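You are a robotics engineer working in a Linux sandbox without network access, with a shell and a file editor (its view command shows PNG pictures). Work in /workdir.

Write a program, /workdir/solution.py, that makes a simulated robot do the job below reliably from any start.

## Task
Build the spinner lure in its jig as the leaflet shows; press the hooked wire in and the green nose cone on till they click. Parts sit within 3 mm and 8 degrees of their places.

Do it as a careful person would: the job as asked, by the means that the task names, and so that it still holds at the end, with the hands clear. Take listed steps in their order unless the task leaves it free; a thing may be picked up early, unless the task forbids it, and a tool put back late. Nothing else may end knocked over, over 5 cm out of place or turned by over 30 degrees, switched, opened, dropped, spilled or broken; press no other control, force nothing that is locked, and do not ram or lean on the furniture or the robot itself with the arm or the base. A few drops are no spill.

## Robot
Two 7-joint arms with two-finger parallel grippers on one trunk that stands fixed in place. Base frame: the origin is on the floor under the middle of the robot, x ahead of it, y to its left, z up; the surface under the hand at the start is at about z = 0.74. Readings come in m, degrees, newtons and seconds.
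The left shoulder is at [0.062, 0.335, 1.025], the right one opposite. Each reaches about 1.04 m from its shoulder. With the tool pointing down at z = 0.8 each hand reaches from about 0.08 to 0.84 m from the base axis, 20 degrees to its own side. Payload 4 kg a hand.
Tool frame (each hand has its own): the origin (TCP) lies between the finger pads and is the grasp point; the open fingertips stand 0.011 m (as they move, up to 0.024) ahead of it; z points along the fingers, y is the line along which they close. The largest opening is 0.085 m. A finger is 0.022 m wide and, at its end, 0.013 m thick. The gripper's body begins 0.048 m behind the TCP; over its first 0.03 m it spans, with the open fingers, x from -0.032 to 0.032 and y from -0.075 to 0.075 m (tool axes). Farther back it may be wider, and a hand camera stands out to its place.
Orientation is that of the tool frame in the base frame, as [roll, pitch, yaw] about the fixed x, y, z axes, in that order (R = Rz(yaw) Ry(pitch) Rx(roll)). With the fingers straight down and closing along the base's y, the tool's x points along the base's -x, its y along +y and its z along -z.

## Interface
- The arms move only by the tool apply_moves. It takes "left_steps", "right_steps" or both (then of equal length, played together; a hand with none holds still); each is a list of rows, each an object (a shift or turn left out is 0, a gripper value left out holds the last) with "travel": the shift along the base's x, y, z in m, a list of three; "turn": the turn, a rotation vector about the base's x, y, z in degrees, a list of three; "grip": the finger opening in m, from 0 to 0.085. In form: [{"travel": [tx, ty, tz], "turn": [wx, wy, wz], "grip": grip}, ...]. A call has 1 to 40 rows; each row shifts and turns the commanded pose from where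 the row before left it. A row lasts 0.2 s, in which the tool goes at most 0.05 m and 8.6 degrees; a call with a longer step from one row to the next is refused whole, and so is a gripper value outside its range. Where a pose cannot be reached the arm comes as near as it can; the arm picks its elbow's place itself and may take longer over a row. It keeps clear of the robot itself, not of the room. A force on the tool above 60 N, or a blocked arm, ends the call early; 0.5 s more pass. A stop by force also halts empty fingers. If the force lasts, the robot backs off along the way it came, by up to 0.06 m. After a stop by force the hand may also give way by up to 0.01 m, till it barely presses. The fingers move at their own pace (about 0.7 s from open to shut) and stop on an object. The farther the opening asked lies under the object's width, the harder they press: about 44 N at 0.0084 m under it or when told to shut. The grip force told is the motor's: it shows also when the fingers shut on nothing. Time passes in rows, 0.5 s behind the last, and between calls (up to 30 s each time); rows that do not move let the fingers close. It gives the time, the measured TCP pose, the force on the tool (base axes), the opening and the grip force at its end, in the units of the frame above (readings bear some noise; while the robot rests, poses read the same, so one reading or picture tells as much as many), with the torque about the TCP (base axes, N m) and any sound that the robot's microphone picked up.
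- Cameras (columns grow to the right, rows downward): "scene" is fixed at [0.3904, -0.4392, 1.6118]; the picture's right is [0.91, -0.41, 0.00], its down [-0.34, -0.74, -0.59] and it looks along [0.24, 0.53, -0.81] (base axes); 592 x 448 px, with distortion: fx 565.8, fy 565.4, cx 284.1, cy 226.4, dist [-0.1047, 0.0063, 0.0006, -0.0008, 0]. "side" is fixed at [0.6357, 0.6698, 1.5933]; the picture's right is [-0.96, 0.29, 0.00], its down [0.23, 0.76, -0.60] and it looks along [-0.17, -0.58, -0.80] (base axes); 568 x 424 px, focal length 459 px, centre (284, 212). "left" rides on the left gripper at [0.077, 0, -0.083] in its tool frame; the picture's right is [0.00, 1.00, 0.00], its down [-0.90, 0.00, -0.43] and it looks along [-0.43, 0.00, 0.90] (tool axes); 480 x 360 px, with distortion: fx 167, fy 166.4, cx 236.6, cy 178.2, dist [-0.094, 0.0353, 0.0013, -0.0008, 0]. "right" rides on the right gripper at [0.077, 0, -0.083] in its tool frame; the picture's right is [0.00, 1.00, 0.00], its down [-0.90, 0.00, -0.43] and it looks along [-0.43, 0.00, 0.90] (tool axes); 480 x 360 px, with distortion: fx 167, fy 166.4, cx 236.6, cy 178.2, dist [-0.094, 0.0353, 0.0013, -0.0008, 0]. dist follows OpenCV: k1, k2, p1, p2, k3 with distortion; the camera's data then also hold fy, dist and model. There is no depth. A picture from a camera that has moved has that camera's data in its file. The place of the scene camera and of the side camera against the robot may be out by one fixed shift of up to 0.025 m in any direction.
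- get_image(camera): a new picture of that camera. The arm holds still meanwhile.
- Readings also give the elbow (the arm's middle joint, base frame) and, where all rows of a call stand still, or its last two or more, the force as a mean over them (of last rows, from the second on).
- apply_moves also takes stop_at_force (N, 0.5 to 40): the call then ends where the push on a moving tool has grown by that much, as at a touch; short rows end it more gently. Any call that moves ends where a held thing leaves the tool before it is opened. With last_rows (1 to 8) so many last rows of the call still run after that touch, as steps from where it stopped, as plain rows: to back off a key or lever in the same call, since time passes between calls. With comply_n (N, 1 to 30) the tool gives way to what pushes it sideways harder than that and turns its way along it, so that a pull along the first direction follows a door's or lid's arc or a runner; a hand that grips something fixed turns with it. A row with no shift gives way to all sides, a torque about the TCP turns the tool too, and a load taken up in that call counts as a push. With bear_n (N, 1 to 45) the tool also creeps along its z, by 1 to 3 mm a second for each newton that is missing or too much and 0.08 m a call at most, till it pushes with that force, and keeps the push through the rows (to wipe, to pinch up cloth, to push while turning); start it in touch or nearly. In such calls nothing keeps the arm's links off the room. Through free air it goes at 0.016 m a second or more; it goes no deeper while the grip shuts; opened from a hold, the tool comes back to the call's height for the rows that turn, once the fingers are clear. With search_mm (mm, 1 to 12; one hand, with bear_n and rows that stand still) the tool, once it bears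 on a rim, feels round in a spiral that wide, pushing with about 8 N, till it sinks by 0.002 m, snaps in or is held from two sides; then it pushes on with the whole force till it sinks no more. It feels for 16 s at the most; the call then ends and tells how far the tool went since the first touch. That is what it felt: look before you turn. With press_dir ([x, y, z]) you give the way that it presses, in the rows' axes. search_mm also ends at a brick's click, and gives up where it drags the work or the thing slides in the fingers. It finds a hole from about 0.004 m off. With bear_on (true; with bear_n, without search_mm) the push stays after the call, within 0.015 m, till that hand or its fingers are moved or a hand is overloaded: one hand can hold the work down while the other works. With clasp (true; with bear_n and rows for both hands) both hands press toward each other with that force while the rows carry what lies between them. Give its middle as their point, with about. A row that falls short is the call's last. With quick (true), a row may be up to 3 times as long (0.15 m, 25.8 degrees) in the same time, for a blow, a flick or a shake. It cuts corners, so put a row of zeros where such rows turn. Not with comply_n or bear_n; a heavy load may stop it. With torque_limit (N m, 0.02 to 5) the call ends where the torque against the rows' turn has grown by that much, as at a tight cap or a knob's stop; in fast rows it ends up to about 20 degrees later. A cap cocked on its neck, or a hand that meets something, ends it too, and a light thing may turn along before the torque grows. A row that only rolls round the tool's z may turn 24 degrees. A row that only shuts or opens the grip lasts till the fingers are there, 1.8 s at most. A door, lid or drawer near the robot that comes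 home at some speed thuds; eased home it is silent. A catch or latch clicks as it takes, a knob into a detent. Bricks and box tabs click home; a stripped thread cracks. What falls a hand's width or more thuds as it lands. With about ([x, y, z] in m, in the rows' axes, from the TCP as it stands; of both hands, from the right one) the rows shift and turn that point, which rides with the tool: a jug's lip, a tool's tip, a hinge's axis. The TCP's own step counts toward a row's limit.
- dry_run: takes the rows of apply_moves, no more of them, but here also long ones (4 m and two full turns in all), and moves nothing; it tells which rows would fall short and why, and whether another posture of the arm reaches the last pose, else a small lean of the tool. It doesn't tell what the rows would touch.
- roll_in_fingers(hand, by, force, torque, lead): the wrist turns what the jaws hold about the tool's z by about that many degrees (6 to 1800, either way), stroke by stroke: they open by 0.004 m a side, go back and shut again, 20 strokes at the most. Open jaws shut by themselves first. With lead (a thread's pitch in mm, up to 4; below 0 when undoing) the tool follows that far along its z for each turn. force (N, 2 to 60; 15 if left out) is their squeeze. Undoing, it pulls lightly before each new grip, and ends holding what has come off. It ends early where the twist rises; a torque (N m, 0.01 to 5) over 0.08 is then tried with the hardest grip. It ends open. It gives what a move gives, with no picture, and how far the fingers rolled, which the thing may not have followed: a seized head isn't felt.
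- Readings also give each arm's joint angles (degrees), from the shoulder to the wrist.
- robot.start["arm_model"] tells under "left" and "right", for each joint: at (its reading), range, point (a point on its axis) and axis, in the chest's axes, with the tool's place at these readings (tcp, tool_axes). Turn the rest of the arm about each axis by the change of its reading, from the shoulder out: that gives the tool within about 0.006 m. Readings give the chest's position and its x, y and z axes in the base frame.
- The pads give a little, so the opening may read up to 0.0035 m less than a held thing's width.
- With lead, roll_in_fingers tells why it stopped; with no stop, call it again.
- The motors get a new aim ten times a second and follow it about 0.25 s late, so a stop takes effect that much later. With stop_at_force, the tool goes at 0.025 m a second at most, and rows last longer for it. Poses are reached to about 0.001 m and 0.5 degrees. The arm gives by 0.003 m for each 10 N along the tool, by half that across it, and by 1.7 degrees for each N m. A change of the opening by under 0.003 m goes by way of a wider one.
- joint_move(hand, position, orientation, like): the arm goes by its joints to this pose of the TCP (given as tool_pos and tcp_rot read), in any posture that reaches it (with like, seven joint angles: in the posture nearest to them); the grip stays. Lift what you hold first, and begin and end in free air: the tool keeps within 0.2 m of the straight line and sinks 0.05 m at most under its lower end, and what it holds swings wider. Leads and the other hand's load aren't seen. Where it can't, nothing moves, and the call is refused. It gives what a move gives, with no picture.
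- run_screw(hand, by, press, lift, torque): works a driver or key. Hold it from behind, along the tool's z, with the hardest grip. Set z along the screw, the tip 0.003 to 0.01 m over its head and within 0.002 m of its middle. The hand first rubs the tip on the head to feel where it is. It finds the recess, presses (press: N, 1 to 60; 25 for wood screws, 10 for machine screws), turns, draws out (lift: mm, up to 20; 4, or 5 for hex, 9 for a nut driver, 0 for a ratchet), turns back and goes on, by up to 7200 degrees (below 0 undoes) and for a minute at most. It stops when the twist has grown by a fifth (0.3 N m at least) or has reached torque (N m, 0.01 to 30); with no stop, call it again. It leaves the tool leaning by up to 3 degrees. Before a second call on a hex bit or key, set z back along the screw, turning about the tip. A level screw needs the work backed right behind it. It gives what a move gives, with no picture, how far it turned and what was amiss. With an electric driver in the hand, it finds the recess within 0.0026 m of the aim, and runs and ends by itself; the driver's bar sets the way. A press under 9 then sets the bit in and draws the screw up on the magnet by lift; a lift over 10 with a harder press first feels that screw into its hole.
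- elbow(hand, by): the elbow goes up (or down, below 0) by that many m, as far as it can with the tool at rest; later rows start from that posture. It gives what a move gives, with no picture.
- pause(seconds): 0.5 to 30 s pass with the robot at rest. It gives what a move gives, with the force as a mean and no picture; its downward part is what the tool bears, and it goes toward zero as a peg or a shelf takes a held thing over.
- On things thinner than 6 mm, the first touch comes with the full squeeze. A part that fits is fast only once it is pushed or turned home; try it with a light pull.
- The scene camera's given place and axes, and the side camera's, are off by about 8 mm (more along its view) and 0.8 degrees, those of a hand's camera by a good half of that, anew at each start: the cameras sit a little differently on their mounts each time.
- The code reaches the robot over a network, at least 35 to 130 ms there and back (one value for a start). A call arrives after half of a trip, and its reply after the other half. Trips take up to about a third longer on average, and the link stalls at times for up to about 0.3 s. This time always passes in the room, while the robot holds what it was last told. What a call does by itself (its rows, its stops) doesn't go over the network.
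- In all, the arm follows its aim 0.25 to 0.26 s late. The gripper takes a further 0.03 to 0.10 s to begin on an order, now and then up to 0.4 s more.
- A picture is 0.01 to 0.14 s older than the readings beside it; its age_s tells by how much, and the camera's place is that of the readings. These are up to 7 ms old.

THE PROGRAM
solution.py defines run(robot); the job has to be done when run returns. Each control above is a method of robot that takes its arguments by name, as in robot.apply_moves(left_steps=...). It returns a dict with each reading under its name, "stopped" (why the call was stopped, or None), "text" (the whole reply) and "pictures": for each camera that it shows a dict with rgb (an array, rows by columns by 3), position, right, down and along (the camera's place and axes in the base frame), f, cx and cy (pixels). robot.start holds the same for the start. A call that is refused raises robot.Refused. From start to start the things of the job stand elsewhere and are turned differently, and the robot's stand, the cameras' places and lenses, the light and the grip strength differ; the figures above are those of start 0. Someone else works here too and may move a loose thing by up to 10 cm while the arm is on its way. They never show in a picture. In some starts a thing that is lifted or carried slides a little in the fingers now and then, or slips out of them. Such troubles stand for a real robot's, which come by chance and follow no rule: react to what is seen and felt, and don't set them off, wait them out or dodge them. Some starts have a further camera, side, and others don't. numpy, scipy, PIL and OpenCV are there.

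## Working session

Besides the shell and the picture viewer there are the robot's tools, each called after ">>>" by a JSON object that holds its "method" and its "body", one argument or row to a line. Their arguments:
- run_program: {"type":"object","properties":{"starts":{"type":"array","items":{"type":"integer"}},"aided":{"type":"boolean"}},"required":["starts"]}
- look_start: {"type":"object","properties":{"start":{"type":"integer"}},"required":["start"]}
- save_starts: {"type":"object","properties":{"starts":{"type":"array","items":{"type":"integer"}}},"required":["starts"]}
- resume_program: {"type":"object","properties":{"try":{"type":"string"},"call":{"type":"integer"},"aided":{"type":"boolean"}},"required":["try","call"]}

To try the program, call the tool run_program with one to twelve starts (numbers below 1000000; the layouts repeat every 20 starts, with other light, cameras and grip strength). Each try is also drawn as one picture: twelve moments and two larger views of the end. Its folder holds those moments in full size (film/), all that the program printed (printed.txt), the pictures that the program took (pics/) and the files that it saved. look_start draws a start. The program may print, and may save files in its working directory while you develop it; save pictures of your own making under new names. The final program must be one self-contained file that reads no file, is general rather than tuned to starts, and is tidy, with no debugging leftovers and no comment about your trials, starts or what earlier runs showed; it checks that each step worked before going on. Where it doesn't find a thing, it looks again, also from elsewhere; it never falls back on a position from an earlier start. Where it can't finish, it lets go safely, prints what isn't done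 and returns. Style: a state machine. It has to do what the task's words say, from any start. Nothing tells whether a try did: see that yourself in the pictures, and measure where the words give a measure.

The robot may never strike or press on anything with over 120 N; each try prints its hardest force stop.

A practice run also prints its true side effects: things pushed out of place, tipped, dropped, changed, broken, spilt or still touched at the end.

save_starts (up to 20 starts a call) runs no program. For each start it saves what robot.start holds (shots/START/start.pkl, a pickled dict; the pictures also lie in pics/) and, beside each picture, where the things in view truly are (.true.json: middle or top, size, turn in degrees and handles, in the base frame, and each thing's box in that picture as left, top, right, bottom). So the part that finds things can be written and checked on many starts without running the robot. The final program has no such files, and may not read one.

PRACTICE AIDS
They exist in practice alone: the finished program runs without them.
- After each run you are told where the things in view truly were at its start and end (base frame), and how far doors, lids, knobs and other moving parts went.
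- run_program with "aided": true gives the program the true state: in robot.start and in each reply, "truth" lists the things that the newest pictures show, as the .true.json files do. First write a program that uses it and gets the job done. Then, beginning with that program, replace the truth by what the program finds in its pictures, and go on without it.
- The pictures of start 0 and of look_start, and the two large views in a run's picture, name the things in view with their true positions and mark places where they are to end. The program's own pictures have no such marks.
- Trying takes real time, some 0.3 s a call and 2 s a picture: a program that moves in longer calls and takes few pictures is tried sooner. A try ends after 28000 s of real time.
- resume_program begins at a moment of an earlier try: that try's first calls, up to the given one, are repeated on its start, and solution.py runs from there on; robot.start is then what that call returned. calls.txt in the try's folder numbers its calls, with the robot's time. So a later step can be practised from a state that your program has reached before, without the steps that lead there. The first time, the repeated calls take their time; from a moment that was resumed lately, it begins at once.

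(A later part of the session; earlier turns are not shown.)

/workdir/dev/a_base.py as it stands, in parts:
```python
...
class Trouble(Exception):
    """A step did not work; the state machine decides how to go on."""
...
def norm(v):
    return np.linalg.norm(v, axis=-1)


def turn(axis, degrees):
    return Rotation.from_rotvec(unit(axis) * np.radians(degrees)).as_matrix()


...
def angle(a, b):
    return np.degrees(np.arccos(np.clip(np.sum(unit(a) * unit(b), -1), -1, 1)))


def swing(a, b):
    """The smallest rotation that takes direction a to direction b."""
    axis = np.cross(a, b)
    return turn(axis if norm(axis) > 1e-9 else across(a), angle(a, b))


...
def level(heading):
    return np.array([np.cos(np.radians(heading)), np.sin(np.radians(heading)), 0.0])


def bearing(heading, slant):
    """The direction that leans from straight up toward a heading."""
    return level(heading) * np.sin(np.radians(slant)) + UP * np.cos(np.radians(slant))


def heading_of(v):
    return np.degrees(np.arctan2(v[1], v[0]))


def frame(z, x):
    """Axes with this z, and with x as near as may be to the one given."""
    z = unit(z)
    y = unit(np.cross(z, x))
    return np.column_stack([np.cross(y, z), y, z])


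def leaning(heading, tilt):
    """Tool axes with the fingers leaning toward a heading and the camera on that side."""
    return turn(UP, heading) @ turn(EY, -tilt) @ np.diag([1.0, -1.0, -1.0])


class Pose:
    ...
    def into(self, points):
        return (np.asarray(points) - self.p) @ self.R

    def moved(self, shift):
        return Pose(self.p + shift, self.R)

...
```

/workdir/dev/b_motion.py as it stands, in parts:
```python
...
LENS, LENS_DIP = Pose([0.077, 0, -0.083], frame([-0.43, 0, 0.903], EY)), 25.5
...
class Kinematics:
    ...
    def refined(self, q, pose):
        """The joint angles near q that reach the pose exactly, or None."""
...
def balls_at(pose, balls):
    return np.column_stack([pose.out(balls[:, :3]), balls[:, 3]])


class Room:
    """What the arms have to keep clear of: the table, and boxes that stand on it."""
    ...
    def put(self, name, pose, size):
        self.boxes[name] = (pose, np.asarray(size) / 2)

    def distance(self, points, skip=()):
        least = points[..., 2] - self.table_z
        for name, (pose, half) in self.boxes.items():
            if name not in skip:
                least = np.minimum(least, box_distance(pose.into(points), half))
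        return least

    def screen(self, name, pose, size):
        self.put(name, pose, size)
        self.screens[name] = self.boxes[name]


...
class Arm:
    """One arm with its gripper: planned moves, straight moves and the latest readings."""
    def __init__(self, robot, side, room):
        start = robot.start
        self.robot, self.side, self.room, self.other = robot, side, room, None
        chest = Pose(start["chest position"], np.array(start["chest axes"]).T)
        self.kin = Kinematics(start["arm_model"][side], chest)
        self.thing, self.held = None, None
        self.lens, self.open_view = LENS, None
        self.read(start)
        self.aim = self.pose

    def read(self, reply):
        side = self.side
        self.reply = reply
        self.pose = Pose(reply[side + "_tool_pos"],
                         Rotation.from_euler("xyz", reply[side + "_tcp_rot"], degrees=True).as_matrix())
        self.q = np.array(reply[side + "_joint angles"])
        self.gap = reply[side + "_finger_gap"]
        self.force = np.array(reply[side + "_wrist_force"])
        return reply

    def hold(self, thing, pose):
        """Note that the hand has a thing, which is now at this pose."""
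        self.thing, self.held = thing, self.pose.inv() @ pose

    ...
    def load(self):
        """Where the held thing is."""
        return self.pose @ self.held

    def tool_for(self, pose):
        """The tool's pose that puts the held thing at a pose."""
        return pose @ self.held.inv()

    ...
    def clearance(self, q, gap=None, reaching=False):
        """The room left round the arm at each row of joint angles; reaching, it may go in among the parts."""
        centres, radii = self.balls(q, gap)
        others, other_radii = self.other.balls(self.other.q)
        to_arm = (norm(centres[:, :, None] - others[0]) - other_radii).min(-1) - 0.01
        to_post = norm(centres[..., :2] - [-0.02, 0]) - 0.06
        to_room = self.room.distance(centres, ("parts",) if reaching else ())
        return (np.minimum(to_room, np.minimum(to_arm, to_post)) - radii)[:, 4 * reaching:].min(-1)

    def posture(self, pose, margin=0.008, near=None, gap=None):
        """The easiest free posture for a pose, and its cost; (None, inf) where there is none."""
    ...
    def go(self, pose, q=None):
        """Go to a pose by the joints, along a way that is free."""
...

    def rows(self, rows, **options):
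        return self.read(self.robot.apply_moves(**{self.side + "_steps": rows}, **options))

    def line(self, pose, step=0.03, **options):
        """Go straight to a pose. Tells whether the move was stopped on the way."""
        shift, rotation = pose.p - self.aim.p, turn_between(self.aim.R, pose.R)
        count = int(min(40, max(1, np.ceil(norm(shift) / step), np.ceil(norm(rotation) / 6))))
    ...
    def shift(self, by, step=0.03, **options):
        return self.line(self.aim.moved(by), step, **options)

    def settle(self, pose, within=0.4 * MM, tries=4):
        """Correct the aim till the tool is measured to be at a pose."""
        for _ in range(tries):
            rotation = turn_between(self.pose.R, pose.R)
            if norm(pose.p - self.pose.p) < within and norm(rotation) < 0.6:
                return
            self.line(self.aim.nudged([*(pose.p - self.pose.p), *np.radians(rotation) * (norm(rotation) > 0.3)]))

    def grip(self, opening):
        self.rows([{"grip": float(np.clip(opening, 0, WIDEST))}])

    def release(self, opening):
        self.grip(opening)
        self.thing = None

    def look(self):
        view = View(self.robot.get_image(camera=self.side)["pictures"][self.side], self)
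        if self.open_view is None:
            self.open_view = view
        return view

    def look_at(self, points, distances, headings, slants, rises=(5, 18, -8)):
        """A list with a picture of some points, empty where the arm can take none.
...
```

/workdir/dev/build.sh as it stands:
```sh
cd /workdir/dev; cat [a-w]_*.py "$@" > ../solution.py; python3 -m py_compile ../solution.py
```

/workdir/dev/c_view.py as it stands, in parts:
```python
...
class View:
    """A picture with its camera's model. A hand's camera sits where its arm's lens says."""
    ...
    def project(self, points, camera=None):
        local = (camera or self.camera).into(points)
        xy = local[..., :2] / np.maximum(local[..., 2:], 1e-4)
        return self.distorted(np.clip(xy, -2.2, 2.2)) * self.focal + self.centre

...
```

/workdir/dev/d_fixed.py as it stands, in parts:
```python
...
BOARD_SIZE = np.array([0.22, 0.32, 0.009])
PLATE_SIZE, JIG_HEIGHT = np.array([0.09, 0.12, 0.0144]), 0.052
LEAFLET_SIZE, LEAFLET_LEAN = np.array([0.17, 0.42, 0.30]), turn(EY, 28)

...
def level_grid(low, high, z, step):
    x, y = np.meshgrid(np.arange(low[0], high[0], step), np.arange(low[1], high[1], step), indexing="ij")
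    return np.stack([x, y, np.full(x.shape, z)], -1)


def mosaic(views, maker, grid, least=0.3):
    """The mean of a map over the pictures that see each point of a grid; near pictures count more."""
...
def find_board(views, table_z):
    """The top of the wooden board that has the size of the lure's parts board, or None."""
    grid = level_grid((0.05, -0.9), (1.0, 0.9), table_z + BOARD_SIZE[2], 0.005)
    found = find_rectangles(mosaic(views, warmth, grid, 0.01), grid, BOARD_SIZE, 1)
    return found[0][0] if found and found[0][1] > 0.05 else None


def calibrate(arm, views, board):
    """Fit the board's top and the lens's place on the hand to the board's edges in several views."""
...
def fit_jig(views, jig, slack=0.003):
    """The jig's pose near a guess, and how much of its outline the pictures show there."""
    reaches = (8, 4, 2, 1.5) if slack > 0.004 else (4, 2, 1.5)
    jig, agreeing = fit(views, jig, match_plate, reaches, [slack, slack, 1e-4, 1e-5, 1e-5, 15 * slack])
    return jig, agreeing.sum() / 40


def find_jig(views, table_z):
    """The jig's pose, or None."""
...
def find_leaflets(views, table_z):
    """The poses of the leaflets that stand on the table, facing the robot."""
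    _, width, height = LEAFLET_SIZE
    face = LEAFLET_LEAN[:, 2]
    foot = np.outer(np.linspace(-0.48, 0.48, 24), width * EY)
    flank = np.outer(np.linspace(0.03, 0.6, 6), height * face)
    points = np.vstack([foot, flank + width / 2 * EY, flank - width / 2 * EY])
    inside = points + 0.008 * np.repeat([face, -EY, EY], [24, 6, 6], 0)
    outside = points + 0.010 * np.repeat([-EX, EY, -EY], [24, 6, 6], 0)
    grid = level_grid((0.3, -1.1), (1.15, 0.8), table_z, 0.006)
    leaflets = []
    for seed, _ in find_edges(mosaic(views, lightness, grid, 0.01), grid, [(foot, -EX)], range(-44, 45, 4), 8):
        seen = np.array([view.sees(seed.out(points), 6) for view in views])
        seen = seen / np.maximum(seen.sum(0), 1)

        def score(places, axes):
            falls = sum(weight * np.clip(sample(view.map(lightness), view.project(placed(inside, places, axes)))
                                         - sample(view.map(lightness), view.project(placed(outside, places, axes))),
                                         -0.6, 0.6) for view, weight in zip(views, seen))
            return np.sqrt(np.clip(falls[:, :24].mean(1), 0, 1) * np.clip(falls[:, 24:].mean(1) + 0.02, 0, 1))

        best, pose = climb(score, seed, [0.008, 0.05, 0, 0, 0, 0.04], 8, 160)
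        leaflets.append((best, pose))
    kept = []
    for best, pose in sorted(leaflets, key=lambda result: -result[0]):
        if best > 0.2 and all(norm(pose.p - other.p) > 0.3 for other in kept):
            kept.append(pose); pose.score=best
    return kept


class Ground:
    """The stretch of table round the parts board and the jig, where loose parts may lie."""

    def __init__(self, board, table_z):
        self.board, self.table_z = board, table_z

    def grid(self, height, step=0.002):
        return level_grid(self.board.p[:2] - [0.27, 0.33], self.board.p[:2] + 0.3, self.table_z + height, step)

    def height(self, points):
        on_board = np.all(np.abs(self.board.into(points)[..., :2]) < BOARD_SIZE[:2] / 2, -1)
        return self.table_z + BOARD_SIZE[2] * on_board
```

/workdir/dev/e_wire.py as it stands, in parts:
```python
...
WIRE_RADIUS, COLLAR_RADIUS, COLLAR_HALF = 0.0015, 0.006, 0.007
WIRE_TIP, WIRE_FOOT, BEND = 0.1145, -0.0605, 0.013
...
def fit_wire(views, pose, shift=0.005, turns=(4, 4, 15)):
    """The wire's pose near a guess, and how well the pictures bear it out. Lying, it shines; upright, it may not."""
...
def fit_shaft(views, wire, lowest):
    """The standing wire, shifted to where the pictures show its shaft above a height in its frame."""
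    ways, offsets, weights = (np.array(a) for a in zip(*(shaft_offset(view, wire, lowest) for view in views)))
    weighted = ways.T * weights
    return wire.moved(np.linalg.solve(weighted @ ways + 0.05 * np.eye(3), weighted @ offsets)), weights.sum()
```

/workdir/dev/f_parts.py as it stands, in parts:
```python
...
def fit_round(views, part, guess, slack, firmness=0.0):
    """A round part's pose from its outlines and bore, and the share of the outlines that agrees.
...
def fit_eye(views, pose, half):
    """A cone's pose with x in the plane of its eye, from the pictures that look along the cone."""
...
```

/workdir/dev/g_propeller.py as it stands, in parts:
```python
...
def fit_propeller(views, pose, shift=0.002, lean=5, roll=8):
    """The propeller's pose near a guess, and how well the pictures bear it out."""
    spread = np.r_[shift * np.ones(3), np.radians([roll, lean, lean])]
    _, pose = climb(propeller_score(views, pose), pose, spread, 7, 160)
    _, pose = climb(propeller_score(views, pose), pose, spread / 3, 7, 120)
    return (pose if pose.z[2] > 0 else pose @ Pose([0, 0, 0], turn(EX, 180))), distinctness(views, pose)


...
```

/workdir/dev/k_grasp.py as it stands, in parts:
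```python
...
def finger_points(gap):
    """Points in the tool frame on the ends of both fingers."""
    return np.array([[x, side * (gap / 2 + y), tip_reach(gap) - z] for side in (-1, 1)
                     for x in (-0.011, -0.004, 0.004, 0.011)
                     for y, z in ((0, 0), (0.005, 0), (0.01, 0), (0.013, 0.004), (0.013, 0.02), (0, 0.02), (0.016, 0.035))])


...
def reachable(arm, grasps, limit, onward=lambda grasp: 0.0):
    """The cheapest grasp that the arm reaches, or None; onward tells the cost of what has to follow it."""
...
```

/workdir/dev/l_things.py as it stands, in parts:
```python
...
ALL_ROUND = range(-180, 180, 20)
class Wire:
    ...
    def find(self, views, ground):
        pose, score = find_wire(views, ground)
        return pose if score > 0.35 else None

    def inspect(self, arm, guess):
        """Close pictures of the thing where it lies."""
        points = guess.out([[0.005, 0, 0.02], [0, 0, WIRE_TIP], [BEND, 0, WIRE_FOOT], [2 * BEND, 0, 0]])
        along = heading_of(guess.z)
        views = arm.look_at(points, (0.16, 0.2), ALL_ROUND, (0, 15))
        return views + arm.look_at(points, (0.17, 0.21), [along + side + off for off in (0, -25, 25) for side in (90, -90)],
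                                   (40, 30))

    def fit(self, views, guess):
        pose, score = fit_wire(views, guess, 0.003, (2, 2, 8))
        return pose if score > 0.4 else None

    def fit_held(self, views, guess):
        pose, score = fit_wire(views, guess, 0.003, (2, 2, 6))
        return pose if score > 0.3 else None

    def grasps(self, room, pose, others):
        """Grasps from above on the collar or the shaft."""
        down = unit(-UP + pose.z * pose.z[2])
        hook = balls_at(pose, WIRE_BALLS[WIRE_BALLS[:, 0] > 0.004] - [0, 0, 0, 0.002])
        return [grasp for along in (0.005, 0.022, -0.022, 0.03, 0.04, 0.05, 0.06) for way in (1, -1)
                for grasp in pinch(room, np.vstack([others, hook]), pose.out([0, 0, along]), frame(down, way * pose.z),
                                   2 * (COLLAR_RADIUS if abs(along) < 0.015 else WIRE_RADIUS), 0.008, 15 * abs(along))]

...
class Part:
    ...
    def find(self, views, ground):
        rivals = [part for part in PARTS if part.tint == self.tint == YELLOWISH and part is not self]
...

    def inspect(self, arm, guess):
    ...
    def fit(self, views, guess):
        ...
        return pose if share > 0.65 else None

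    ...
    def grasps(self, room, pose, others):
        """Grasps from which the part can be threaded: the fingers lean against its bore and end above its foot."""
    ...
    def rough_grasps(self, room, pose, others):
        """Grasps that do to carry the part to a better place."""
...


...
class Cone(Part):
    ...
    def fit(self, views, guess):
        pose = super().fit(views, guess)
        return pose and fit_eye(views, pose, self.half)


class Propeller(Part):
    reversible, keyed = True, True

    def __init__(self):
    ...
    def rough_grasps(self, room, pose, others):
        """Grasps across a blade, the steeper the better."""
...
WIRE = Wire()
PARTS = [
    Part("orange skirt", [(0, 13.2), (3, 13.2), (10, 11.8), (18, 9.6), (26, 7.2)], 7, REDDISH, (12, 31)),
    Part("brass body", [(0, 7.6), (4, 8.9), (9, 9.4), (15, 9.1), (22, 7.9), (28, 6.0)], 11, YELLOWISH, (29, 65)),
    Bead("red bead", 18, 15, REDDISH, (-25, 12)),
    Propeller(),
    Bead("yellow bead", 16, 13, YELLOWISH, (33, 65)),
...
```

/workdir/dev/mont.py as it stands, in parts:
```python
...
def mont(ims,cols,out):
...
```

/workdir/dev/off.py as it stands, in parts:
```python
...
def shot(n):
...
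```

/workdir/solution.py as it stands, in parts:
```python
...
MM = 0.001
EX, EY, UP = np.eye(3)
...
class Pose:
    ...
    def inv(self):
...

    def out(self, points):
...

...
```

View /workdir/v/walls.png

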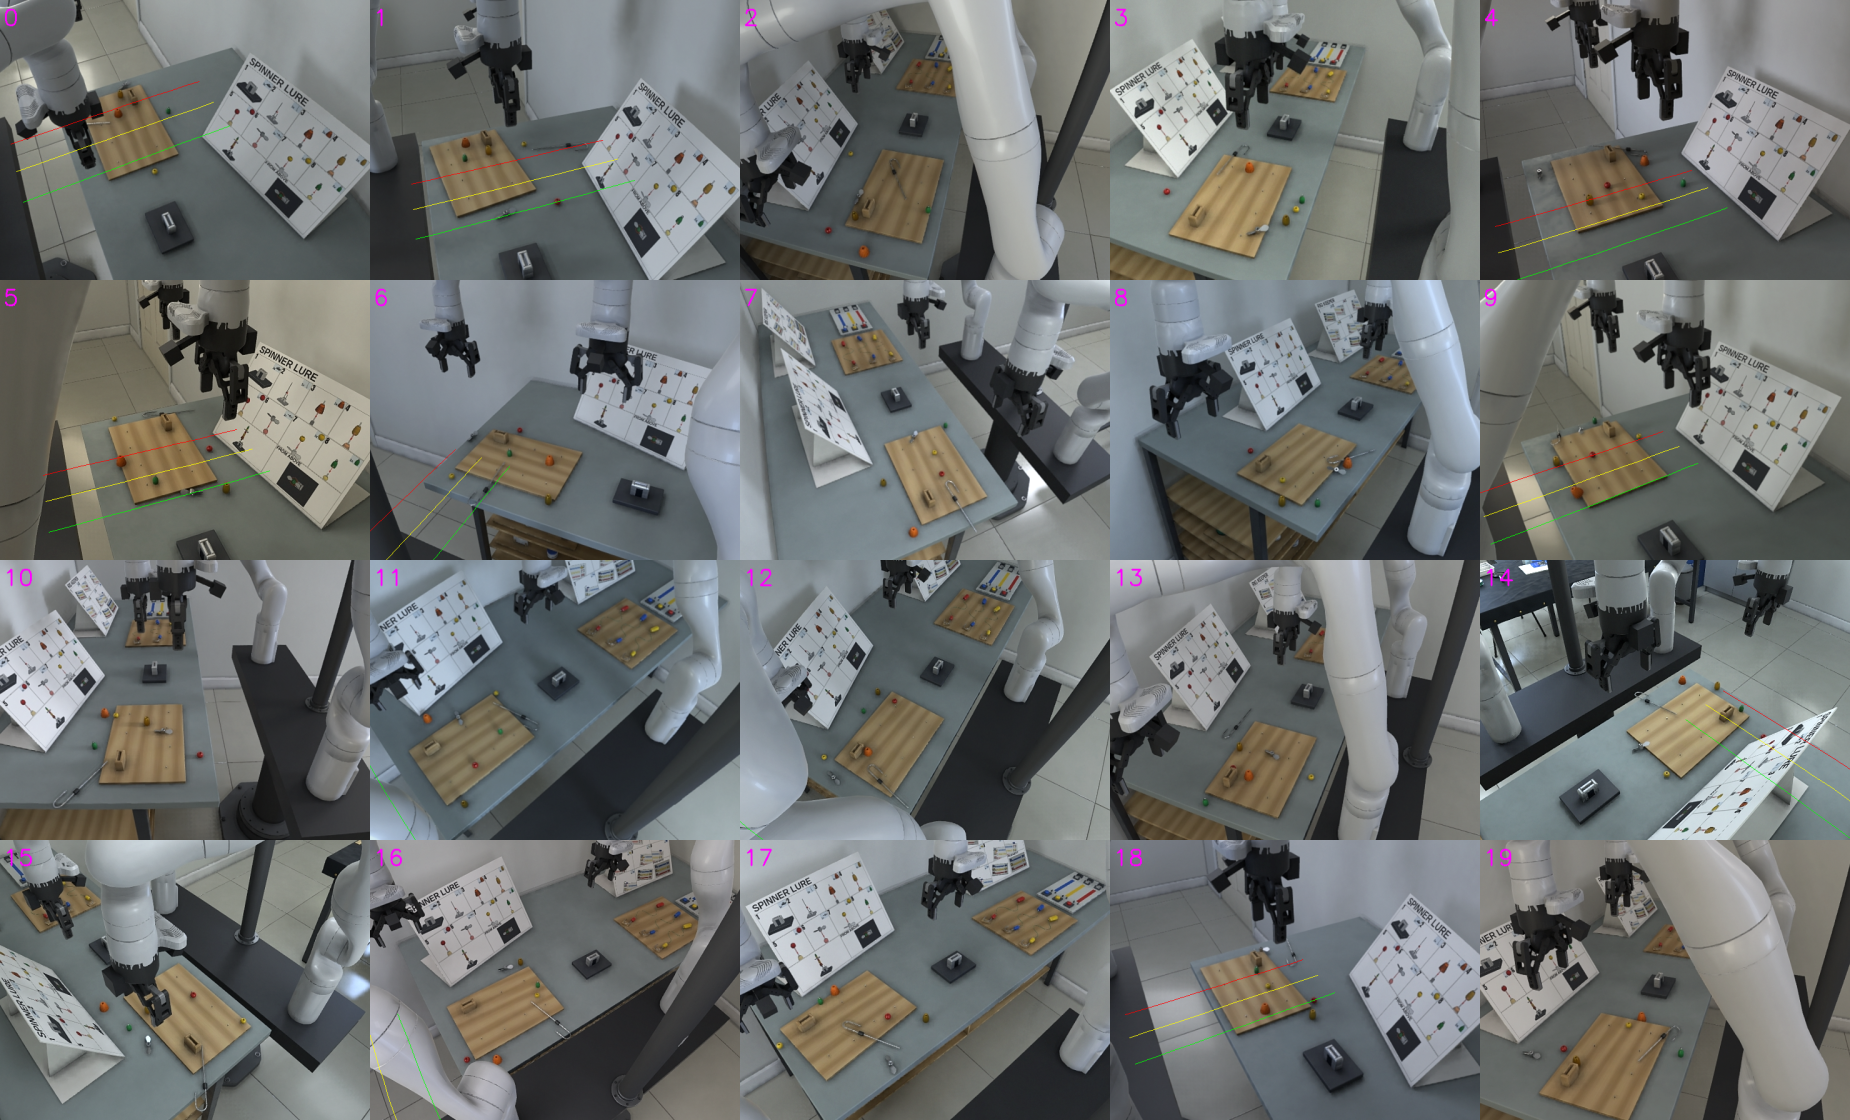

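```bash
cd /workdir/dev; cat > /tmp/a.py <<'E'
exec(open('off.py').read())
ims=[]
for n in (7,10,14,15,11,16):
    s,T,room,L,R=shot(n)
    v=View(s['pictures']['scene'])
    print(n,s['chest position'],L.kin.shoulder,L.kin.points[0])
    im=np.clip(v.rgb*190/np.percentile(v.rgb,80),0,255).astype(np.uint8).copy()
    for z,c in ((.74,(0,255,0)),):
        P=np.array([[-.08,-.45,z],[.16,-.45,z],[.16,.45,z],[-.08,.45,z],[-.08,-.45,z]]); P=np.vstack([np.linspace(P[i],P[i+1],10) for i in range(4)]); q=v.project(P)
        cv2.polylines(im,[q.astype(np.int32)],False,c,1)
        for sy in (-1,1):
            q=v.project(np.array([[.062+.046*np.cos(a),sy*.335+.046*np.sin(a),z] for a in np.linspace(0,6.3,20)])); cv2.polylines(im,[q.astype(np.int32)],False,(255,0,0),1)
    ims.append(cv2.resize(im,(592,448)))
mont(ims,3,'/workdir/v/bar.png')
E
python3 /tmp/a.py
```

```text
7 [0.0, -0.0, 1.0248] [0.06   0.33   1.0248] [0.06   0.33   0.8964]
10 [0.0, 0.0003, 1.0249] [0.0599 0.3303 1.0249] [0.0599 0.3303 0.8965]
14 [0.0001, 0.0, 1.0248] [0.06   0.33   1.0248] [0.06   0.33   0.8964]
15 [0.0001, 0.0001, 1.0248] [0.0601 0.3301 1.0248] [0.0601 0.3301 0.8964]
11 [-0.0001, -0.0001, 1.0248] [0.0598 0.3299 1.0248] [0.0598 0.3299 0.8964]
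16 [0.0, -0.0002, 1.0248] [0.06   0.3298 1.0248] [0.06   0.3298 0.8964]
```

View /workdir/v/bar.png

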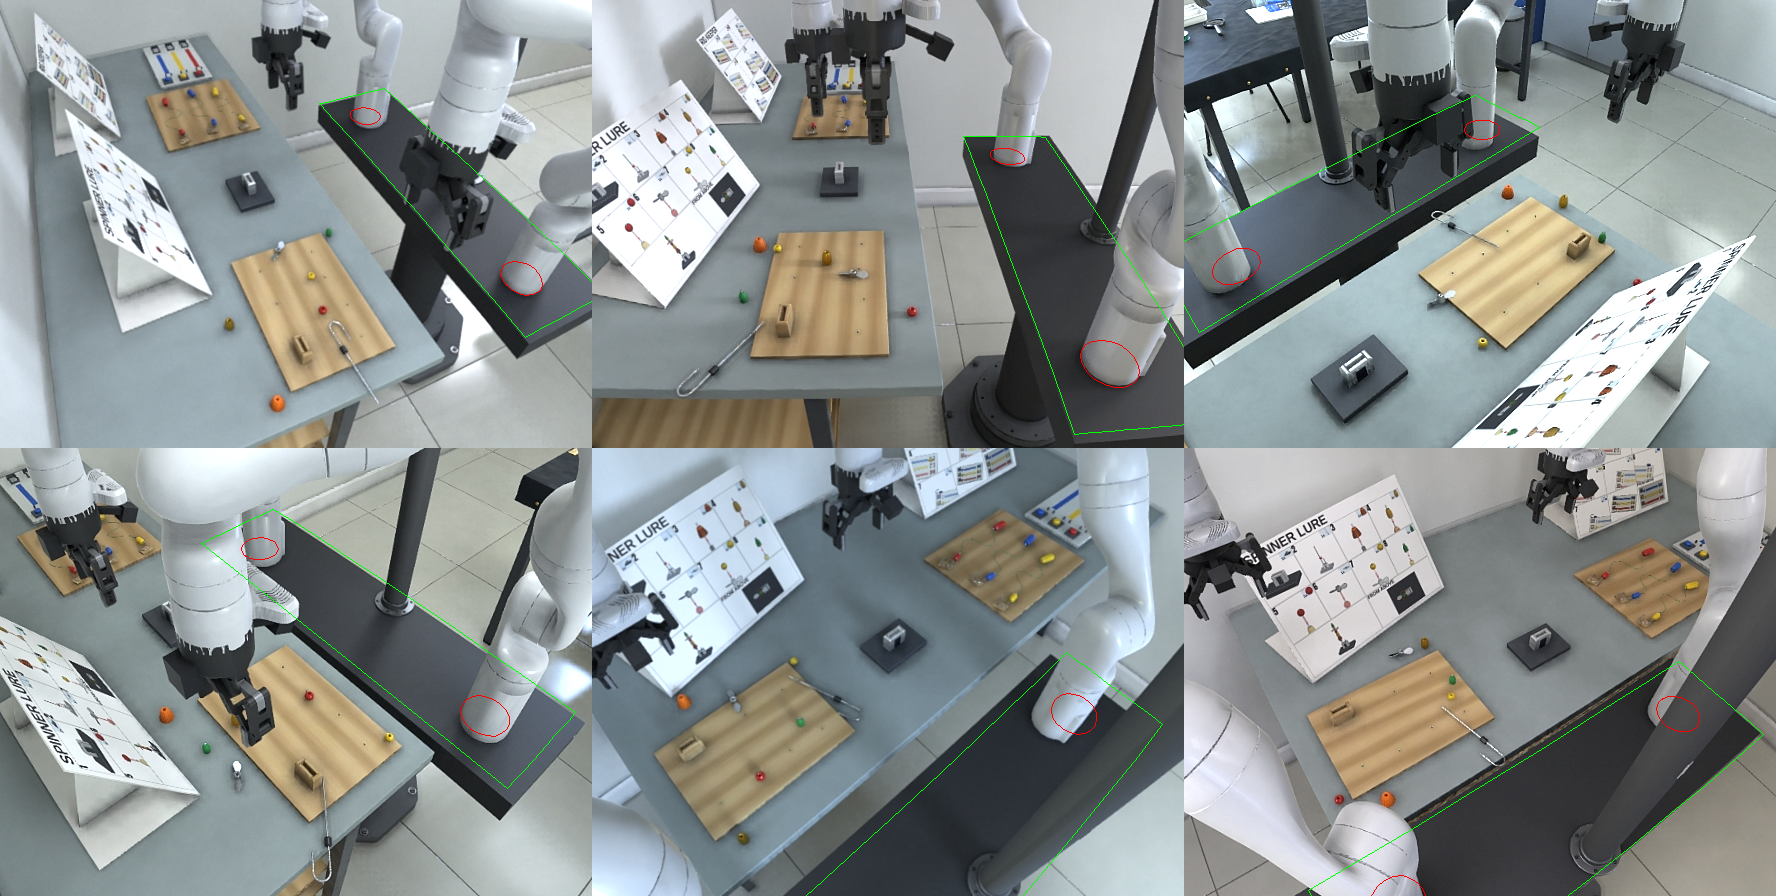

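```bash
cd /workdir/dev; python3 - <<'E'
import re
s=open('b_motion.py').read()
s=s.replace("""        to_post = norm(centres[..., :2] - [-0.02, 0]) - 0.06
""","""        to_post = np.minimum(norm(centres[..., :2] - [-0.02, 0]),
                             norm(centres[..., :2] - self.kin.shoulder[:2]) + (centres[..., 2] > 1.0)) - 0.06
""")
s=s.replace("""        self.lens, self.open_view = LENS, None
        self.read(start)""","""        self.lens, self.open_view, self.sounds = LENS, None, []
        self.read(start)""")
s=s.replace("""        self.reply = reply
        self.pose = Pose(""","""        self.reply = reply
        self.sounds.append(str(reply.get("heard")))
        self.pose = Pose(""")
s=s.replace('''    def hold(self, thing, pose):
''','''    def imagined(self, q, gap):
        """This arm, with empty fingers, at other joint angles."""
        arm = copy.copy(self)
        arm.q, arm.gap, arm.thing = q, gap, None
        return arm

    def hold(self, thing, pose):
''')
s=s.replace('''    def rows(self, rows, **options):
        return self.read(self.robot.apply_moves(**{self.side + "_steps": rows}, **options))
''','''    def rows(self, rows, **options):
        try:
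            return self.read(self.robot.apply_moves(**{self.side + "_steps": rows}, **options))
        except self.robot.Refused as refusal:
            raise Trouble(f"the {self.side} arm's move was refused: {refusal}")
''')
s=s.replace('''    def release(self, opening):
        self.grip(opening)
        self.thing = None
''','''    def take(self, thing, pose, width):
        """Shut the fingers on a thing of this width, which is at this pose."""
        self.grip(0)
        self.hold(thing, pose)
        self.width = self.gap
        if not max(width - 0.004, 0.0008) < self.gap < width + 0.004:
            raise Trouble(f"the {self.side} hand has no proper hold of the {thing.name}")

    def has_hold(self):
        return self.thing is not None and self.gap > max(0.0008, 0.5 * self.width)

    def check_hold(self):
        if not self.has_hold():
            raise Trouble(f"the {self.thing.name} has left the {self.side} hand")

    def release(self, opening):
        self.grip(opening)
        self.thing = None

    def rise(self):
        """Go straight up till the hand is well clear of the room."""
        for _ in range(5):
            centres, radii = self.balls(self.q)
            if (self.room.distance(centres) - radii).min() > 0.015 or self.shift(0.03 * UP, stop_at_force=6):
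                return
''')
s=s.replace("self.thing, self.held = None, None","self.thing, self.held, self.width = None, None, 0")
open('b_motion.py','w').write(s)
s=open('d_fixed.py').read()
s=s.replace("kept.append(pose); pose.score=best","kept.append(pose)")
i=s.index("class Ground:")
s=s[:i]+'''def find_holder(views, board):
    """The wooden block on the board: it stands in one of two corners, and has a dark slot."""
    slot = np.outer(np.linspace(-0.012, 0.012, 7), EY) + HOLDER_SIZE[2] / 2 * UP
    places = [board @ Pose(HOLDER_PLACE * [side, side, 1]) for side in (1, -1)]
    return min(places, key=lambda place: mosaic(views, lightness, place.out(slot)).mean())


class Ground:
    """The stretch of table round the parts board and the jig, where loose parts may lie."""

    def __init__(self, board, jig, table_z):
        self.table_z = table_z
        self.low = np.minimum(board.p[:2] - [0.3, 0.33], jig.p[:2] - 0.2)
        self.high = np.maximum(board.p[:2] + [0.33, 0.3], jig.p[:2] + 0.2)

    def grid(self, height, step=0.002):
        return level_grid(self.low, self.high, self.table_z + height, step)
'''
s=s.replace("""PLATE_SIZE, JIG_HEIGHT = np.array([0.09, 0.12, 0.0144]), 0.052
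""","""HOLDER_SIZE, HOLDER_PLACE = np.array([0.025, 0.05, 0.034]), np.array([0.055, 0.105, 0.017])
PLATE_SIZE, JIG_HEIGHT = np.array([0.09, 0.12, 0.0144]), 0.052
""")
open('d_fixed.py','w').write(s)
E
cat > m_job.py <<'E'
# -------------------------------------------------------------------- the job

TABLE_Z = 0.74
WIRE_IN_JIG = Pose([0, BEND, 0.024], frame(UP, -EY))
HOVER = 0.015
MOST_SETBACKS = 8


def seat_of(part):
    """A part's place on the finished lure, in the wire's frame."""
    below = PARTS[:PARTS.index(part)]
    return Pose([0, 0, COLLAR_HALF + 0.001 + 2 * sum(other.half for other in below) + part.half])


def about(heading, spread=25):
    return [heading, heading - spread, heading + spread]


class Builder:
    """The job as a state machine: each state is a method that returns the next, or None at the end."""

    def __init__(self, robot):
        self.room = Room(TABLE_Z)
        self.arms = self.left, self.right = Arm(robot, "left", self.room), Arm(robot, "right", self.room)
        self.left.other, self.right.other = self.right, self.left
        self.todo, self.places, self.setbacks = [WIRE, *PARTS], {}, 0
        self.board = self.jig = self.wire = self.ground = None
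        self.views = {arm: [] for arm in self.arms}

    @property
    def thing(self):
        return self.todo[0]

    def run(self):
        state = self.find_workplace
        while state is not None:
            try:
                state = state()
            except Trouble as trouble:
                print(f"Setback: {trouble}.")
                self.setbacks += 1
                if state in (self.give_up, self.finish):
                    return
                state = self.recover if self.setbacks <= MOST_SETBACKS else self.give_up

    # -- states that find things

    def find_workplace(self):
        """Look over the table from high up for the leaflets, the parts board and the jig."""
        self.room.put("low things", Pose([0.7, 0, TABLE_Z]), [1.1, 2.4, 0.14])
        self.room.put("tall things", Pose([0.9, 0, TABLE_Z]), [0.6, 2.4, 0.56])
        for arm in self.arms:
            if arm.open_view is None:
                self.views[arm].append(arm.look())
        for x, y, z in ((0.45, 0.3, 1.12), (0.38, 0.2, 1.05), (0.42, 0.45, 1.15)):
            for arm, side in zip(self.arms, (1, -1)):
                arm.go(Pose([x, side * y, z], leaning(-90 * side, 25)))
                self.views[arm].append(arm.look())
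            views = self.views[self.left] + self.views[self.right]
            board, jig, leaflets = find_board(views, TABLE_Z), find_jig(views, TABLE_Z), find_leaflets(views, TABLE_Z)
            if board and jig and leaflets:
                break
        else:
            raise Trouble("the board, the jig or the leaflet is not to be seen")
        self.board, self.room.boxes = board, {}
        self.note_jig(jig)
        self.room.put("parts", Pose([0.55, 0, TABLE_Z]), [0.8, 2.4, 0.08])
        for number, leaflet in enumerate(leaflets):
            self.room.screen(f"leaflet {number}", leaflet @ Pose(LEAFLET_LEAN @ (LEAFLET_SIZE * [0.5, 0, 0.5]), LEAFLET_LEAN),
                             LEAFLET_SIZE + 0.012)
        return self.calibrate_hands

    def calibrate_hands(self):
        """Find from the board's edges how each hand's camera sits."""
        middle = self.board.p
        self.park(self.left)
        for offset, heading, slants in ((-0.13, 135, (0, 12)), (-0.1, 85, (32, 22)), (-0.15, 45, (8, 0))):
            self.views[self.right] += self.right.look_at(middle + offset * EY, (0.23, 0.27), about(heading, 15), slants, (10,))
        self.park(self.right)
        views = self.scan()
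        self.views[self.left] += views
        for arm in (self.right, self.left):
            board, misfit = calibrate(arm, self.views[arm], self.board)
            if misfit > 0.6:
                raise Trouble(f"the {arm.side} camera does not show the board's edges plainly")
        self.board = board
        self.room.put("board", board.moved(-BOARD_SIZE[2] / 2 * UP), BOARD_SIZE + 0.001)
        self.room.put("holder", find_holder(views, board), HOLDER_SIZE + 0.002)
        self.ground = Ground(board, self.jig, TABLE_Z)
        self.note_places(views, self.todo)
        return self.locate

    def locate(self):
        """Look closely at the next thing where it was last seen."""
        if self.thing not in self.places:
            return self.search
        guess = self.places[self.thing]
        pose = self.thing.fit(self.thing.inspect(self.left, guess), guess)
        if pose is None:
            return self.search
        self.places[self.thing] = pose
        return self.pick

    def search(self):
        """Look for the next thing round its last place, then all over the table."""
        thing, last = self.thing, self.places.pop(self.thing, None)
        if last is not None:
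            self.note_places([view for heading in (-90, -20, 50) for view in self.left.look_at(
                [*last.p[:2], TABLE_Z], (0.24, 0.28), about(heading), (15, 5, 25), (15,))], [thing])
        if thing not in self.places:
            views = self.scan()
            self.note_places(views, self.todo)
            if thing not in self.places:
                self.note_places(views + self.scan_wider(), [thing])
        raise Trouble(f"the {thing.name} " + ("lies elsewhere" if thing in self.places else "is not to be seen"))

    # -- states that take things

    def pick(self):
        """Take the next thing with the left hand, in a way that serves for fitting it."""
        thing, pose = self.thing, self.places[self.thing]
        plan = self.handing_plan if thing is WIRE else self.threading_plan
        grasp = reachable(self.left, thing.grasps(self.room, pose, self.neighbours()), 12,
                          lambda grasp: plan(thing.gripped(grasp.pose.inv() @ pose))[0])
        if grasp is None:
            return self.set_aside
        self.take(grasp)
        return self.hand_over if thing is WIRE else self.thread

    def set_aside(self):
        """Carry a thing that lies awkwardly to a free place on the board."""
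        grasp = reachable(self.left, self.thing.rough_grasps(self.room, self.places[self.thing], self.neighbours()), 20)
        if grasp is not None:
            self.take(grasp)
        raise Trouble(f"the {self.thing.name} lies awkwardly")

    def hand_over(self):
        """The right hand takes the wire by its tip, along its shaft."""
        left, right = self.arms
        _, offer, left_q, hold, right_q = self.handing_plan(left.held)
        if offer is None:
            raise Trouble("the hands cannot meet")
        left.go(left.tool_for(offer), left_q)
        right.grip(0.025)
        right.go((offer @ hold).moved(0.05 * offer.z), right_q)
        wire = self.refit_load(left, [left.look(), right.look()])
        goal = wire @ hold
        right.settle(goal.moved(0.04 * wire.z))
        try:
            if right.shift(-0.04 * wire.z, 0.004, stop_at_force=4):
                raise Trouble("the right hand met something on its way to the wire")
            right.settle(goal)
            right.take(WIRE, wire, 2 * WIRE_RADIUS)
        except Trouble:
            right.release(0.025)
            right.shift(0.05 * wire.z)
            raise
        left.release(left.gap + 0.024)
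        left.shift(-0.06 * left.pose.z)
        self.park(left, 0.0)
        return self.insert

    # -- states that build

    def insert(self):
        """Stand the wire in the jig's slot and press it in till it clicks."""
        left, right = self.arms
        depth = -WIRE_FOOT - WIRE_IN_JIG.p[2]
        for attempt in range(4):
            hover = (self.jig @ WIRE_IN_JIG).moved((depth + HOVER) * UP)
            if attempt == 0:
                right.go(right.tool_for(hover.moved(0.012 * UP)))
            right.settle(right.tool_for(hover))
            points = np.vstack([hover.out([[BEND, 0, -0.05], [0, 0, 0.04]]), self.jig.p])
            views = [view for heading in (170, -100)
                     for view in left.look_at(points, (0.17, 0.2), about(heading, 20), (50, 40))]
            self.refit_load(right, [right.look(), *views])
            if not self.refit_jig(views):
                continue
            seated = self.jig @ WIRE_IN_JIG
            right.settle(right.tool_for(seated.moved((depth + 0.003) * UP)))
            right.sounds.clear()
            if not right.shift(-0.012 * UP, 0.001, stop_at_force=4):
                right.shift((seated.p[2] + 0.004 - right.load.p[2]) * UP, 0.002, stop_at_force=7)
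            right.check_hold()
            if right.load.p[2] < seated.p[2] + 0.008 and self.press(right, 16):
                right.release(0.02)
                right.shift(0.06 * UP)
                self.note_wire(seated)
                return self.next_thing
            right.shift((hover.p[2] - right.load.p[2]) * UP, 0.005)
        raise Trouble("the wire does not click into the jig")

    def thread(self):
        """Bring the part over the wire's tip and slide it down to its place."""
        part, left = self.thing, self.left
        _, turned, q = self.threading_plan(left.held)
        if turned is None:
            raise Trouble(f"the {part.name} cannot be brought over the wire")

        def over_tip(height, aside=(0, 0)):
            return left.tool_for(self.wire @ Pose([*aside, WIRE_TIP + height + part.half], turned))

        left.go(over_tip(2 * HOVER), q)
        for aside in np.array([(0, 0), (0, 0), (1, 0), (-1, 0), (0, 1), (0, -1)]) * 1.3 * MM:
            left.settle(over_tip(HOVER))
            left.check_hold()
            views = self.watch(heading_of(left.pose.z) + 180)
            self.refit_wire(views)
            self.refit_load(left, views + [left.look()])
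            left.settle(over_tip(0.003, aside), 0.3 * MM)
            left.sounds.clear()
            left.shift(-0.009 * UP, 0.001, stop_at_force=3.5)
            left.check_hold()
            if self.wire.into(left.load.p)[2] - part.half < WIRE_TIP - 0.0035:
                return self.press_cone if part is PARTS[-1] else self.slide_down
            left.line(over_tip(HOVER))
        raise Trouble(f"the {part.name} does not go onto the wire")

    def slide_down(self):
        """Lower the threaded part along the wire, and let it go."""
        left, seat = self.left, self.wire @ seat_of(self.thing)
        left.shift((seat.p[2] + 0.0015 - left.load.p[2]) * UP, 0.004, stop_at_force=3.5)
        self.let_go_at_wire()
        return self.check

    def press_cone(self):
        """Press the cone onto the wire's tip till it clicks."""
        clicked = self.press(self.left, 18)
        self.let_go_at_wire()
        if not clicked:
            raise Trouble("the cone has not clicked")
        return self.check

    def check(self):
        """See that the part sits in its place on the wire."""
        part, seat = self.thing, self.wire @ seat_of(self.thing)
        pose = part.fit_held([self.right.look(), self.left.look()], seat)
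        if pose is None or norm(pose.p - seat.p) > 0.005:
            raise Trouble(f"the {part.name} is not in its place")
        return self.next_thing

    def next_thing(self):
        print(f"The {self.thing.name} is in place.")
        self.places.pop(self.todo.pop(0), None)
        self.setbacks = 0
        self.left.rise()
        self.park(self.right)
        return self.locate if self.todo else self.finish

    # -- states that recover and end

    def recover(self):
        """Lay down what the hands hold, and take up the job again."""
        self.free_hands()
        if self.ground is None:
            return self.calibrate_hands if self.board else self.find_workplace
        self.park(self.right)
        return self.locate if self.todo else self.finish

    def give_up(self):
        print("Not done: " + ", ".join(f"fitting the {thing.name}" for thing in self.todo) + ".")
        self.free_hands()

    def finish(self):
        print("The lure is built.")
        self.park(self.left)

    # -- what is known of the room

    def note_jig(self, jig):
        self.jig = jig
        self.room.put("plate", jig.moved((PLATE_SIZE[2] / 2 - JIG_HEIGHT) * UP), PLATE_SIZE + 0.002)
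        self.room.put("block", jig.moved(-JIG_HEIGHT / 2 * UP), [0.03, 0.06, JIG_HEIGHT])

    def note_wire(self, wire):
        self.wire = wire
        self.note_jig(wire @ WIRE_IN_JIG.inv())
        self.room.put("lure", wire.moved(0.045 * UP), [0.06, 0.028, 0.14])

    def note_places(self, views, things):
        for thing in things:
            pose = thing.find(views, self.ground)
            if pose is not None:
                self.places[thing] = pose

    def neighbours(self):
        """Balls that cover the other loose things."""
        return np.vstack([np.zeros((0, 4))] + [balls_at(pose, thing.balls) for thing, pose in self.places.items()
                                               if thing is not self.thing])

    def refit_jig(self, views):
        """Measure the jig's place anew. Tells whether it was about where it had been."""
        jig, seen = fit_jig(views, self.jig, 0.005)
        if seen < 0.8:
            jig = find_jig(views, TABLE_Z)
        if jig is None:
            raise Trouble("the jig is not to be seen")
        stayed = norm(jig.p - self.jig.p) < 0.012
        self.note_jig(jig)
        return stayed

    def refit_wire(self, views):
        """Measure the place of the wire that stands in the jig anew."""
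        self.refit_jig(views)
        wire, seen = fit_shaft(views, self.jig @ WIRE_IN_JIG, seat_of(self.thing).p[2] - self.thing.half + 0.002)
        self.note_wire(wire)

    def refit_load(self, arm, views):
        """Measure anew how a hand holds its thing, and give the thing's pose."""
        arm.check_hold()
        pose = arm.thing.fit_held(views, arm.load, arm.pose)
        if pose is None:
            raise Trouble(f"the {arm.thing.name} is not to be seen in the {arm.side} hand")
        arm.hold(arm.thing, pose)
        return pose

    # -- looking

    def scan(self):
        """Pictures of the board and of the table round it."""
        stops = ((0.13, -90, 17), (0, -90, 17), (-0.15, -90, 17), (-0.08, -25, 25), (0.08, 10, 0))
        return [view for offset, heading, slant in stops for view in self.left.look_at(
            self.board.p + offset * EY, (0.26, 0.3), about(heading, 12), (slant, slant / 2), (15,))]

    def scan_wider(self):
        """Pictures of the table round the jig and far from the board."""
        spots = [self.jig.p + shift for shift in ([0.12, 0.05, 0], [-0.12, 0.05, 0], [0, -0.12, 0])]
        spots += [self.board.p + [x, y, 0] for x in (-0.17, 0.2) for y in (-0.12, 0.15)]
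        return [view for spot in spots for view in self.left.look_at(
            [*spot[:2], TABLE_Z], (0.26, 0.3), ALL_ROUND, (10, 25), (15,))]

    def watch(self, heading):
        """Two pictures of the wire's tip by the right hand, from either side of a heading."""
        points = self.wire.out([[0, 0, WIRE_TIP], [0, 0, WIRE_TIP + 0.045], [0, 0, -0.04]])
        return [view for side in (38, -38)
                for view in self.right.look_at(points, (0.17, 0.2), about(heading + side, 12), (60, 50), (12, 22))]

    # -- plans

    def handing_plan(self, held):
        """How to hand over a wire that is held like this: cost, wire pose, left posture, right hold and posture."""
        best = (np.inf, None, None, None, None)
        for heading, slant in itertools.product(about(-90), (45, 35, 55)):
            offer = Pose(self.jig.p + [0, 0.09, 0.085], frame(bearing(heading, slant), UP) @ frame(UP, -held.R[2]).T)
            left, right = self.left.imagined(self.left.q, 0.012), self.right.imagined(self.right.q, 0.025)
            left.q, cost = left.posture(offer @ held.inv())
            if left.q is None or cost > best[0]:
                continue
            right.other = left
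            for way in (1, -1):
                hold = Pose([0, 0, WIRE_TIP - 0.008], frame(-UP, way * EX))
                q, more = right.posture((offer @ hold).moved(0.05 * offer.z), 0.005)
                near = None if q is None else right.kin.refined(q, offer @ hold)
                if near is not None and right.clearance(near, reaching=True)[0] > -0.008 and cost + more < best[0]:
                    best = (cost + more, offer, left.q, hold, q)
        return best

    def threading_plan(self, held):
        """How to thread a part that is held like this: cost, the part's axes on the wire, and the posture."""
        part, best = self.thing, (np.inf, None, None)
        lean = heading_of(self.wire.x) + heading_of(held.R[2])
        for yaw in (0, 180) if part.keyed else [heading - lean for heading in about(-90)]:
            turned = turn(UP, yaw)
            tool = self.wire @ Pose([0, 0, WIRE_TIP + 2 * HOVER + part.half], turned) @ held.inv()
            q, cost = self.left.posture(tool, 0.004, gap=part.width)
            cost += (angle(level(lean + yaw), -EY) / 40) ** 2
            if cost < best[0]:
                best = (cost, turned, q)
        return best

    # -- moves

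    def park(self, arm, beyond=0.25):
        """Take a hand out of the other's way, to its own side of the workplace."""
        side, y = (1, self.board.p[1]) if arm is self.left else (-1, self.jig.p[1])
        for x, z in ((0.38, 1.0), (0.33, 1.08), (0.45, 1.12)):
            pose = Pose([x, y + side * beyond, z], leaning(-70 * side, 20))
            q, _ = arm.posture(pose, 0.02, arm.q)
            if q is not None:
                return arm.go(pose, q)

    def take(self, grasp):
        """Come down on the next thing with the left hand, grip it, lift it and see how it is held."""
        thing, arm, pose = self.thing, self.left, self.places[self.thing]
        arm.grip(grasp.opening)
        arm.go(grasp.above, grasp.q)
        seen = thing.fit_held([arm.look()], pose)
        if seen is None or norm(seen.p - pose.p) > 0.004:
            raise Trouble(f"the {thing.name} no longer lies where it was seen")
        stopped = arm.line(grasp.pose.moved(0.012 * UP), 0.005, stop_at_force=4)
        if not stopped:
            arm.settle(grasp.pose.moved(0.012 * UP))
            arm.shift(-0.012 * UP, 0.003, stop_at_force=3.5)
        if norm(arm.pose.p - grasp.pose.p) > 0.0025:
            raise Trouble(f"the fingers met something over the {thing.name}")
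        arm.take(thing, arm.pose @ thing.gripped(arm.pose.inv() @ pose), grasp.width)
        arm.shift(0.05 * UP)
        self.refit_load(arm, [arm.look()])

    def press(self, arm, most):
        """Press down in small steps till there is a click, and take the push off again. Tells whether there was."""
        for _ in range(24):
            if "snap" in arm.sounds or arm.force[2] > most:
                break
            arm.shift(-0.001 * UP)
        arm.shift((arm.pose.p[2] - arm.aim.p[2]) * UP)
        return "snap" in arm.sounds

    def let_go_at_wire(self):
        """Open the left hand and draw it back from the wire."""
        arm = self.left
        back = -level(heading_of(arm.pose.z))
        arm.release(arm.gap + 0.016)
        arm.shift(0.03 * back + 0.012 * UP, 0.01)
        arm.shift(0.035 * back + 0.03 * UP)

    def free_hands(self):
        for arm in self.arms:
            if arm.thing is not None:
                self.places[arm.thing] = arm.load
            if arm.thing is not None and not arm.has_hold():
                arm.release(arm.width + 0.012)
            arm.rise()
        for arm in self.arms:
            if arm.thing is not None:
                self.lay_down(arm)

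    def lay_down(self, arm):
        """Put the held thing on the freest place of the board, as near as may be to how it should lie."""
        thing = arm.thing
        spots = self.board.out(level_grid((-0.06, -0.11), (0.061, 0.05), 0, 0.02).reshape(-1, 3))
        others = np.vstack([self.neighbours()[:, :3], self.room.boxes["holder"][0].p])
        spot = spots[norm(spots[:, None] - others).min(1).argmax()]
        if arm is self.right:
            self.park(self.left)
        options = []
        for heading, tilt in itertools.product(ALL_ROUND, range(-70, 71, 10)):
            tool = Pose([0, 0, 0], leaning(heading, tilt))
            balls = balls_at(tool @ arm.held, thing.balls)
            foot = (balls[:, 2] - balls[:, 3]).min()
            lowest = min(foot, tool.out(finger_points(arm.gap + 0.012))[:, 2].min() - 0.001)
            tool = tool.moved(spot - [*balls[:, :2].mean(0), lowest - 0.045])
            options.append((thing.unrest((tool @ arm.held).R) / 10 + 300 * (foot - lowest) + abs(tilt) / 40, tool))
        for _, tool in sorted(options, key=lambda option: option[0]):
            q, cost = arm.posture(tool, 0.002, arm.q)
            low = None if q is None else arm.kin.refined(q, tool.moved(-0.045 * UP))
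            if cost < 5 and low is not None and arm.imagined(low, arm.gap).clearance(low, reaching=True)[0] > 0.002:
                arm.go(tool, q)
                arm.shift(-0.035 * UP, 0.005, stop_at_force=4)
                arm.shift(-0.011 * UP, 0.002, stop_at_force=2.5)
                self.places[thing] = arm.load
                arm.release(arm.gap + 0.012)
                return arm.rise()
        raise Trouble(f"there is no way to lay the {thing.name} down")


def run(robot):
    Builder(robot).run()
E
python3 - <<'E'
s=open('/workdir/dev/l_things.py').read()
s=s.replace('''    def fit_held(self, views, guess):
        pose, score = fit_wire(views, guess, 0.003, (2, 2, 6))
        return pose if score > 0.3 else None
''','''    def fit_held(self, views, guess, tool=None):
        """The pose near a close guess; a tool's pads, where it holds the thing, fix it along their line."""
        flat = np.zeros(3) if tool is None else np.abs(tool.y @ guess.R)
        pose, score = fit_wire(views, guess, 0.004 - 0.0033 * flat, np.array([0.6 + 2.4 * flat[0], 0.6 + 2.4 * flat[1], 10])
                               if tool else (2, 2, 6))
        return pose if score > 0.3 else None

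    def gripped(self, held):
        """The pose in the tool frame that the shutting fingers bring the thing to."""
        return Pose(held.p * [1, 0, 1], swing(held.z, held.z * [1, 0, 1]) @ held.R)

    def unrest(self, axes):
        """How many degrees these axes are from those that the thing should be laid down with."""
        return np.degrees(np.arcsin(np.abs(axes[2]))) @ [0.3, 0, 1]
''')
s=s.replace('''    def fit_held(self, views, guess):
        pose, share = fit_round(views, self, guess, np.array([0.003, 0.003, 0.001]), 1)
        return pose if share > 0.5 else None
''','''    def fit_held(self, views, guess, tool=None):
        pose, share = fit_round(views, self, guess, np.array([0.003, 0.003, 0.001 * len(views)]), 1)
        return pose if share > 0.5 else None

    def gripped(self, held):
        flip = turn(EX, 180 * (self.reversible and held.z[2] > 0))
        return Pose(held.p - held.out([0, 0, self.grip]) * EY, held.R @ flip)

    def unrest(self, axes):
        return angle(axes[:, 2] * (np.sign(axes[2, 2]) if self.reversible else 1), UP)
''')
s=s.replace('''        pose = super().fit(views, guess)
        return pose and fit_eye(views, pose, self.half)
''','''        pose = super().fit(views, guess)
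        return pose and fit_eye(views, pose, self.half)

    def fit_held(self, views, guess, tool=None):
        pose = super().fit_held(views, guess)
        return pose and fit_eye(views, pose, self.half)
''')
s=s.replace('''    def fit_held(self, views, guess):
        pose, score = fit_propeller(views, guess, np.array''','''    def fit_held(self, views, guess, tool=None):
        pose, score = fit_propeller(views, guess, np.array''')
open('/workdir/dev/l_things.py','w').write(s)
E
sh build.sh && echo ok
```

```text
ok
```

```bash
cd /workdir; df -h . | tail -1; du -sh runs; ls runs/008_start22/pics | head -5; ls runs/008_start22/pics | wc -l; ls runs/008_start22/*.pkl | wc -l; head -5 runs/008_start22/calls.txt | cut -c1-200; python3 - <<'E'
import pickle,numpy as np,glob
from PIL import Image
p=pickle.load(open('/workdir/runs/008_start22/p003.pkl','rb'))
for f in sorted(glob.glob('/workdir/runs/008_start22/pics/*.png'))[:12]:
    a=np.array(Image.open(f)); print(f[-16:],a.shape==p['rgb'].shape and np.abs(a.astype(int)-p['rgb']).max())
E
```

```text
/dev/vda        252G  2.0G   80G   3% /
543M	runs
000_left.json
000_left.png
000_right.json
000_right.png
000_scene.json
58
26
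1 0.1 s get_image
2 0.1 s get_image
3 2.2 s joint_move
4 2.2 s get_image
5 6.2 s joint_move
ics/000_left.png 182
cs/000_right.png 163
cs/000_scene.png False
ics/000_side.png False
ics/001_left.png 182
cs/002_right.png 166
cs/004_right.png 207
cs/007_right.png 0
cs/009_right.png 209
ics/017_left.png 181
ics/019_left.png 181
ics/021_left.png 181
```

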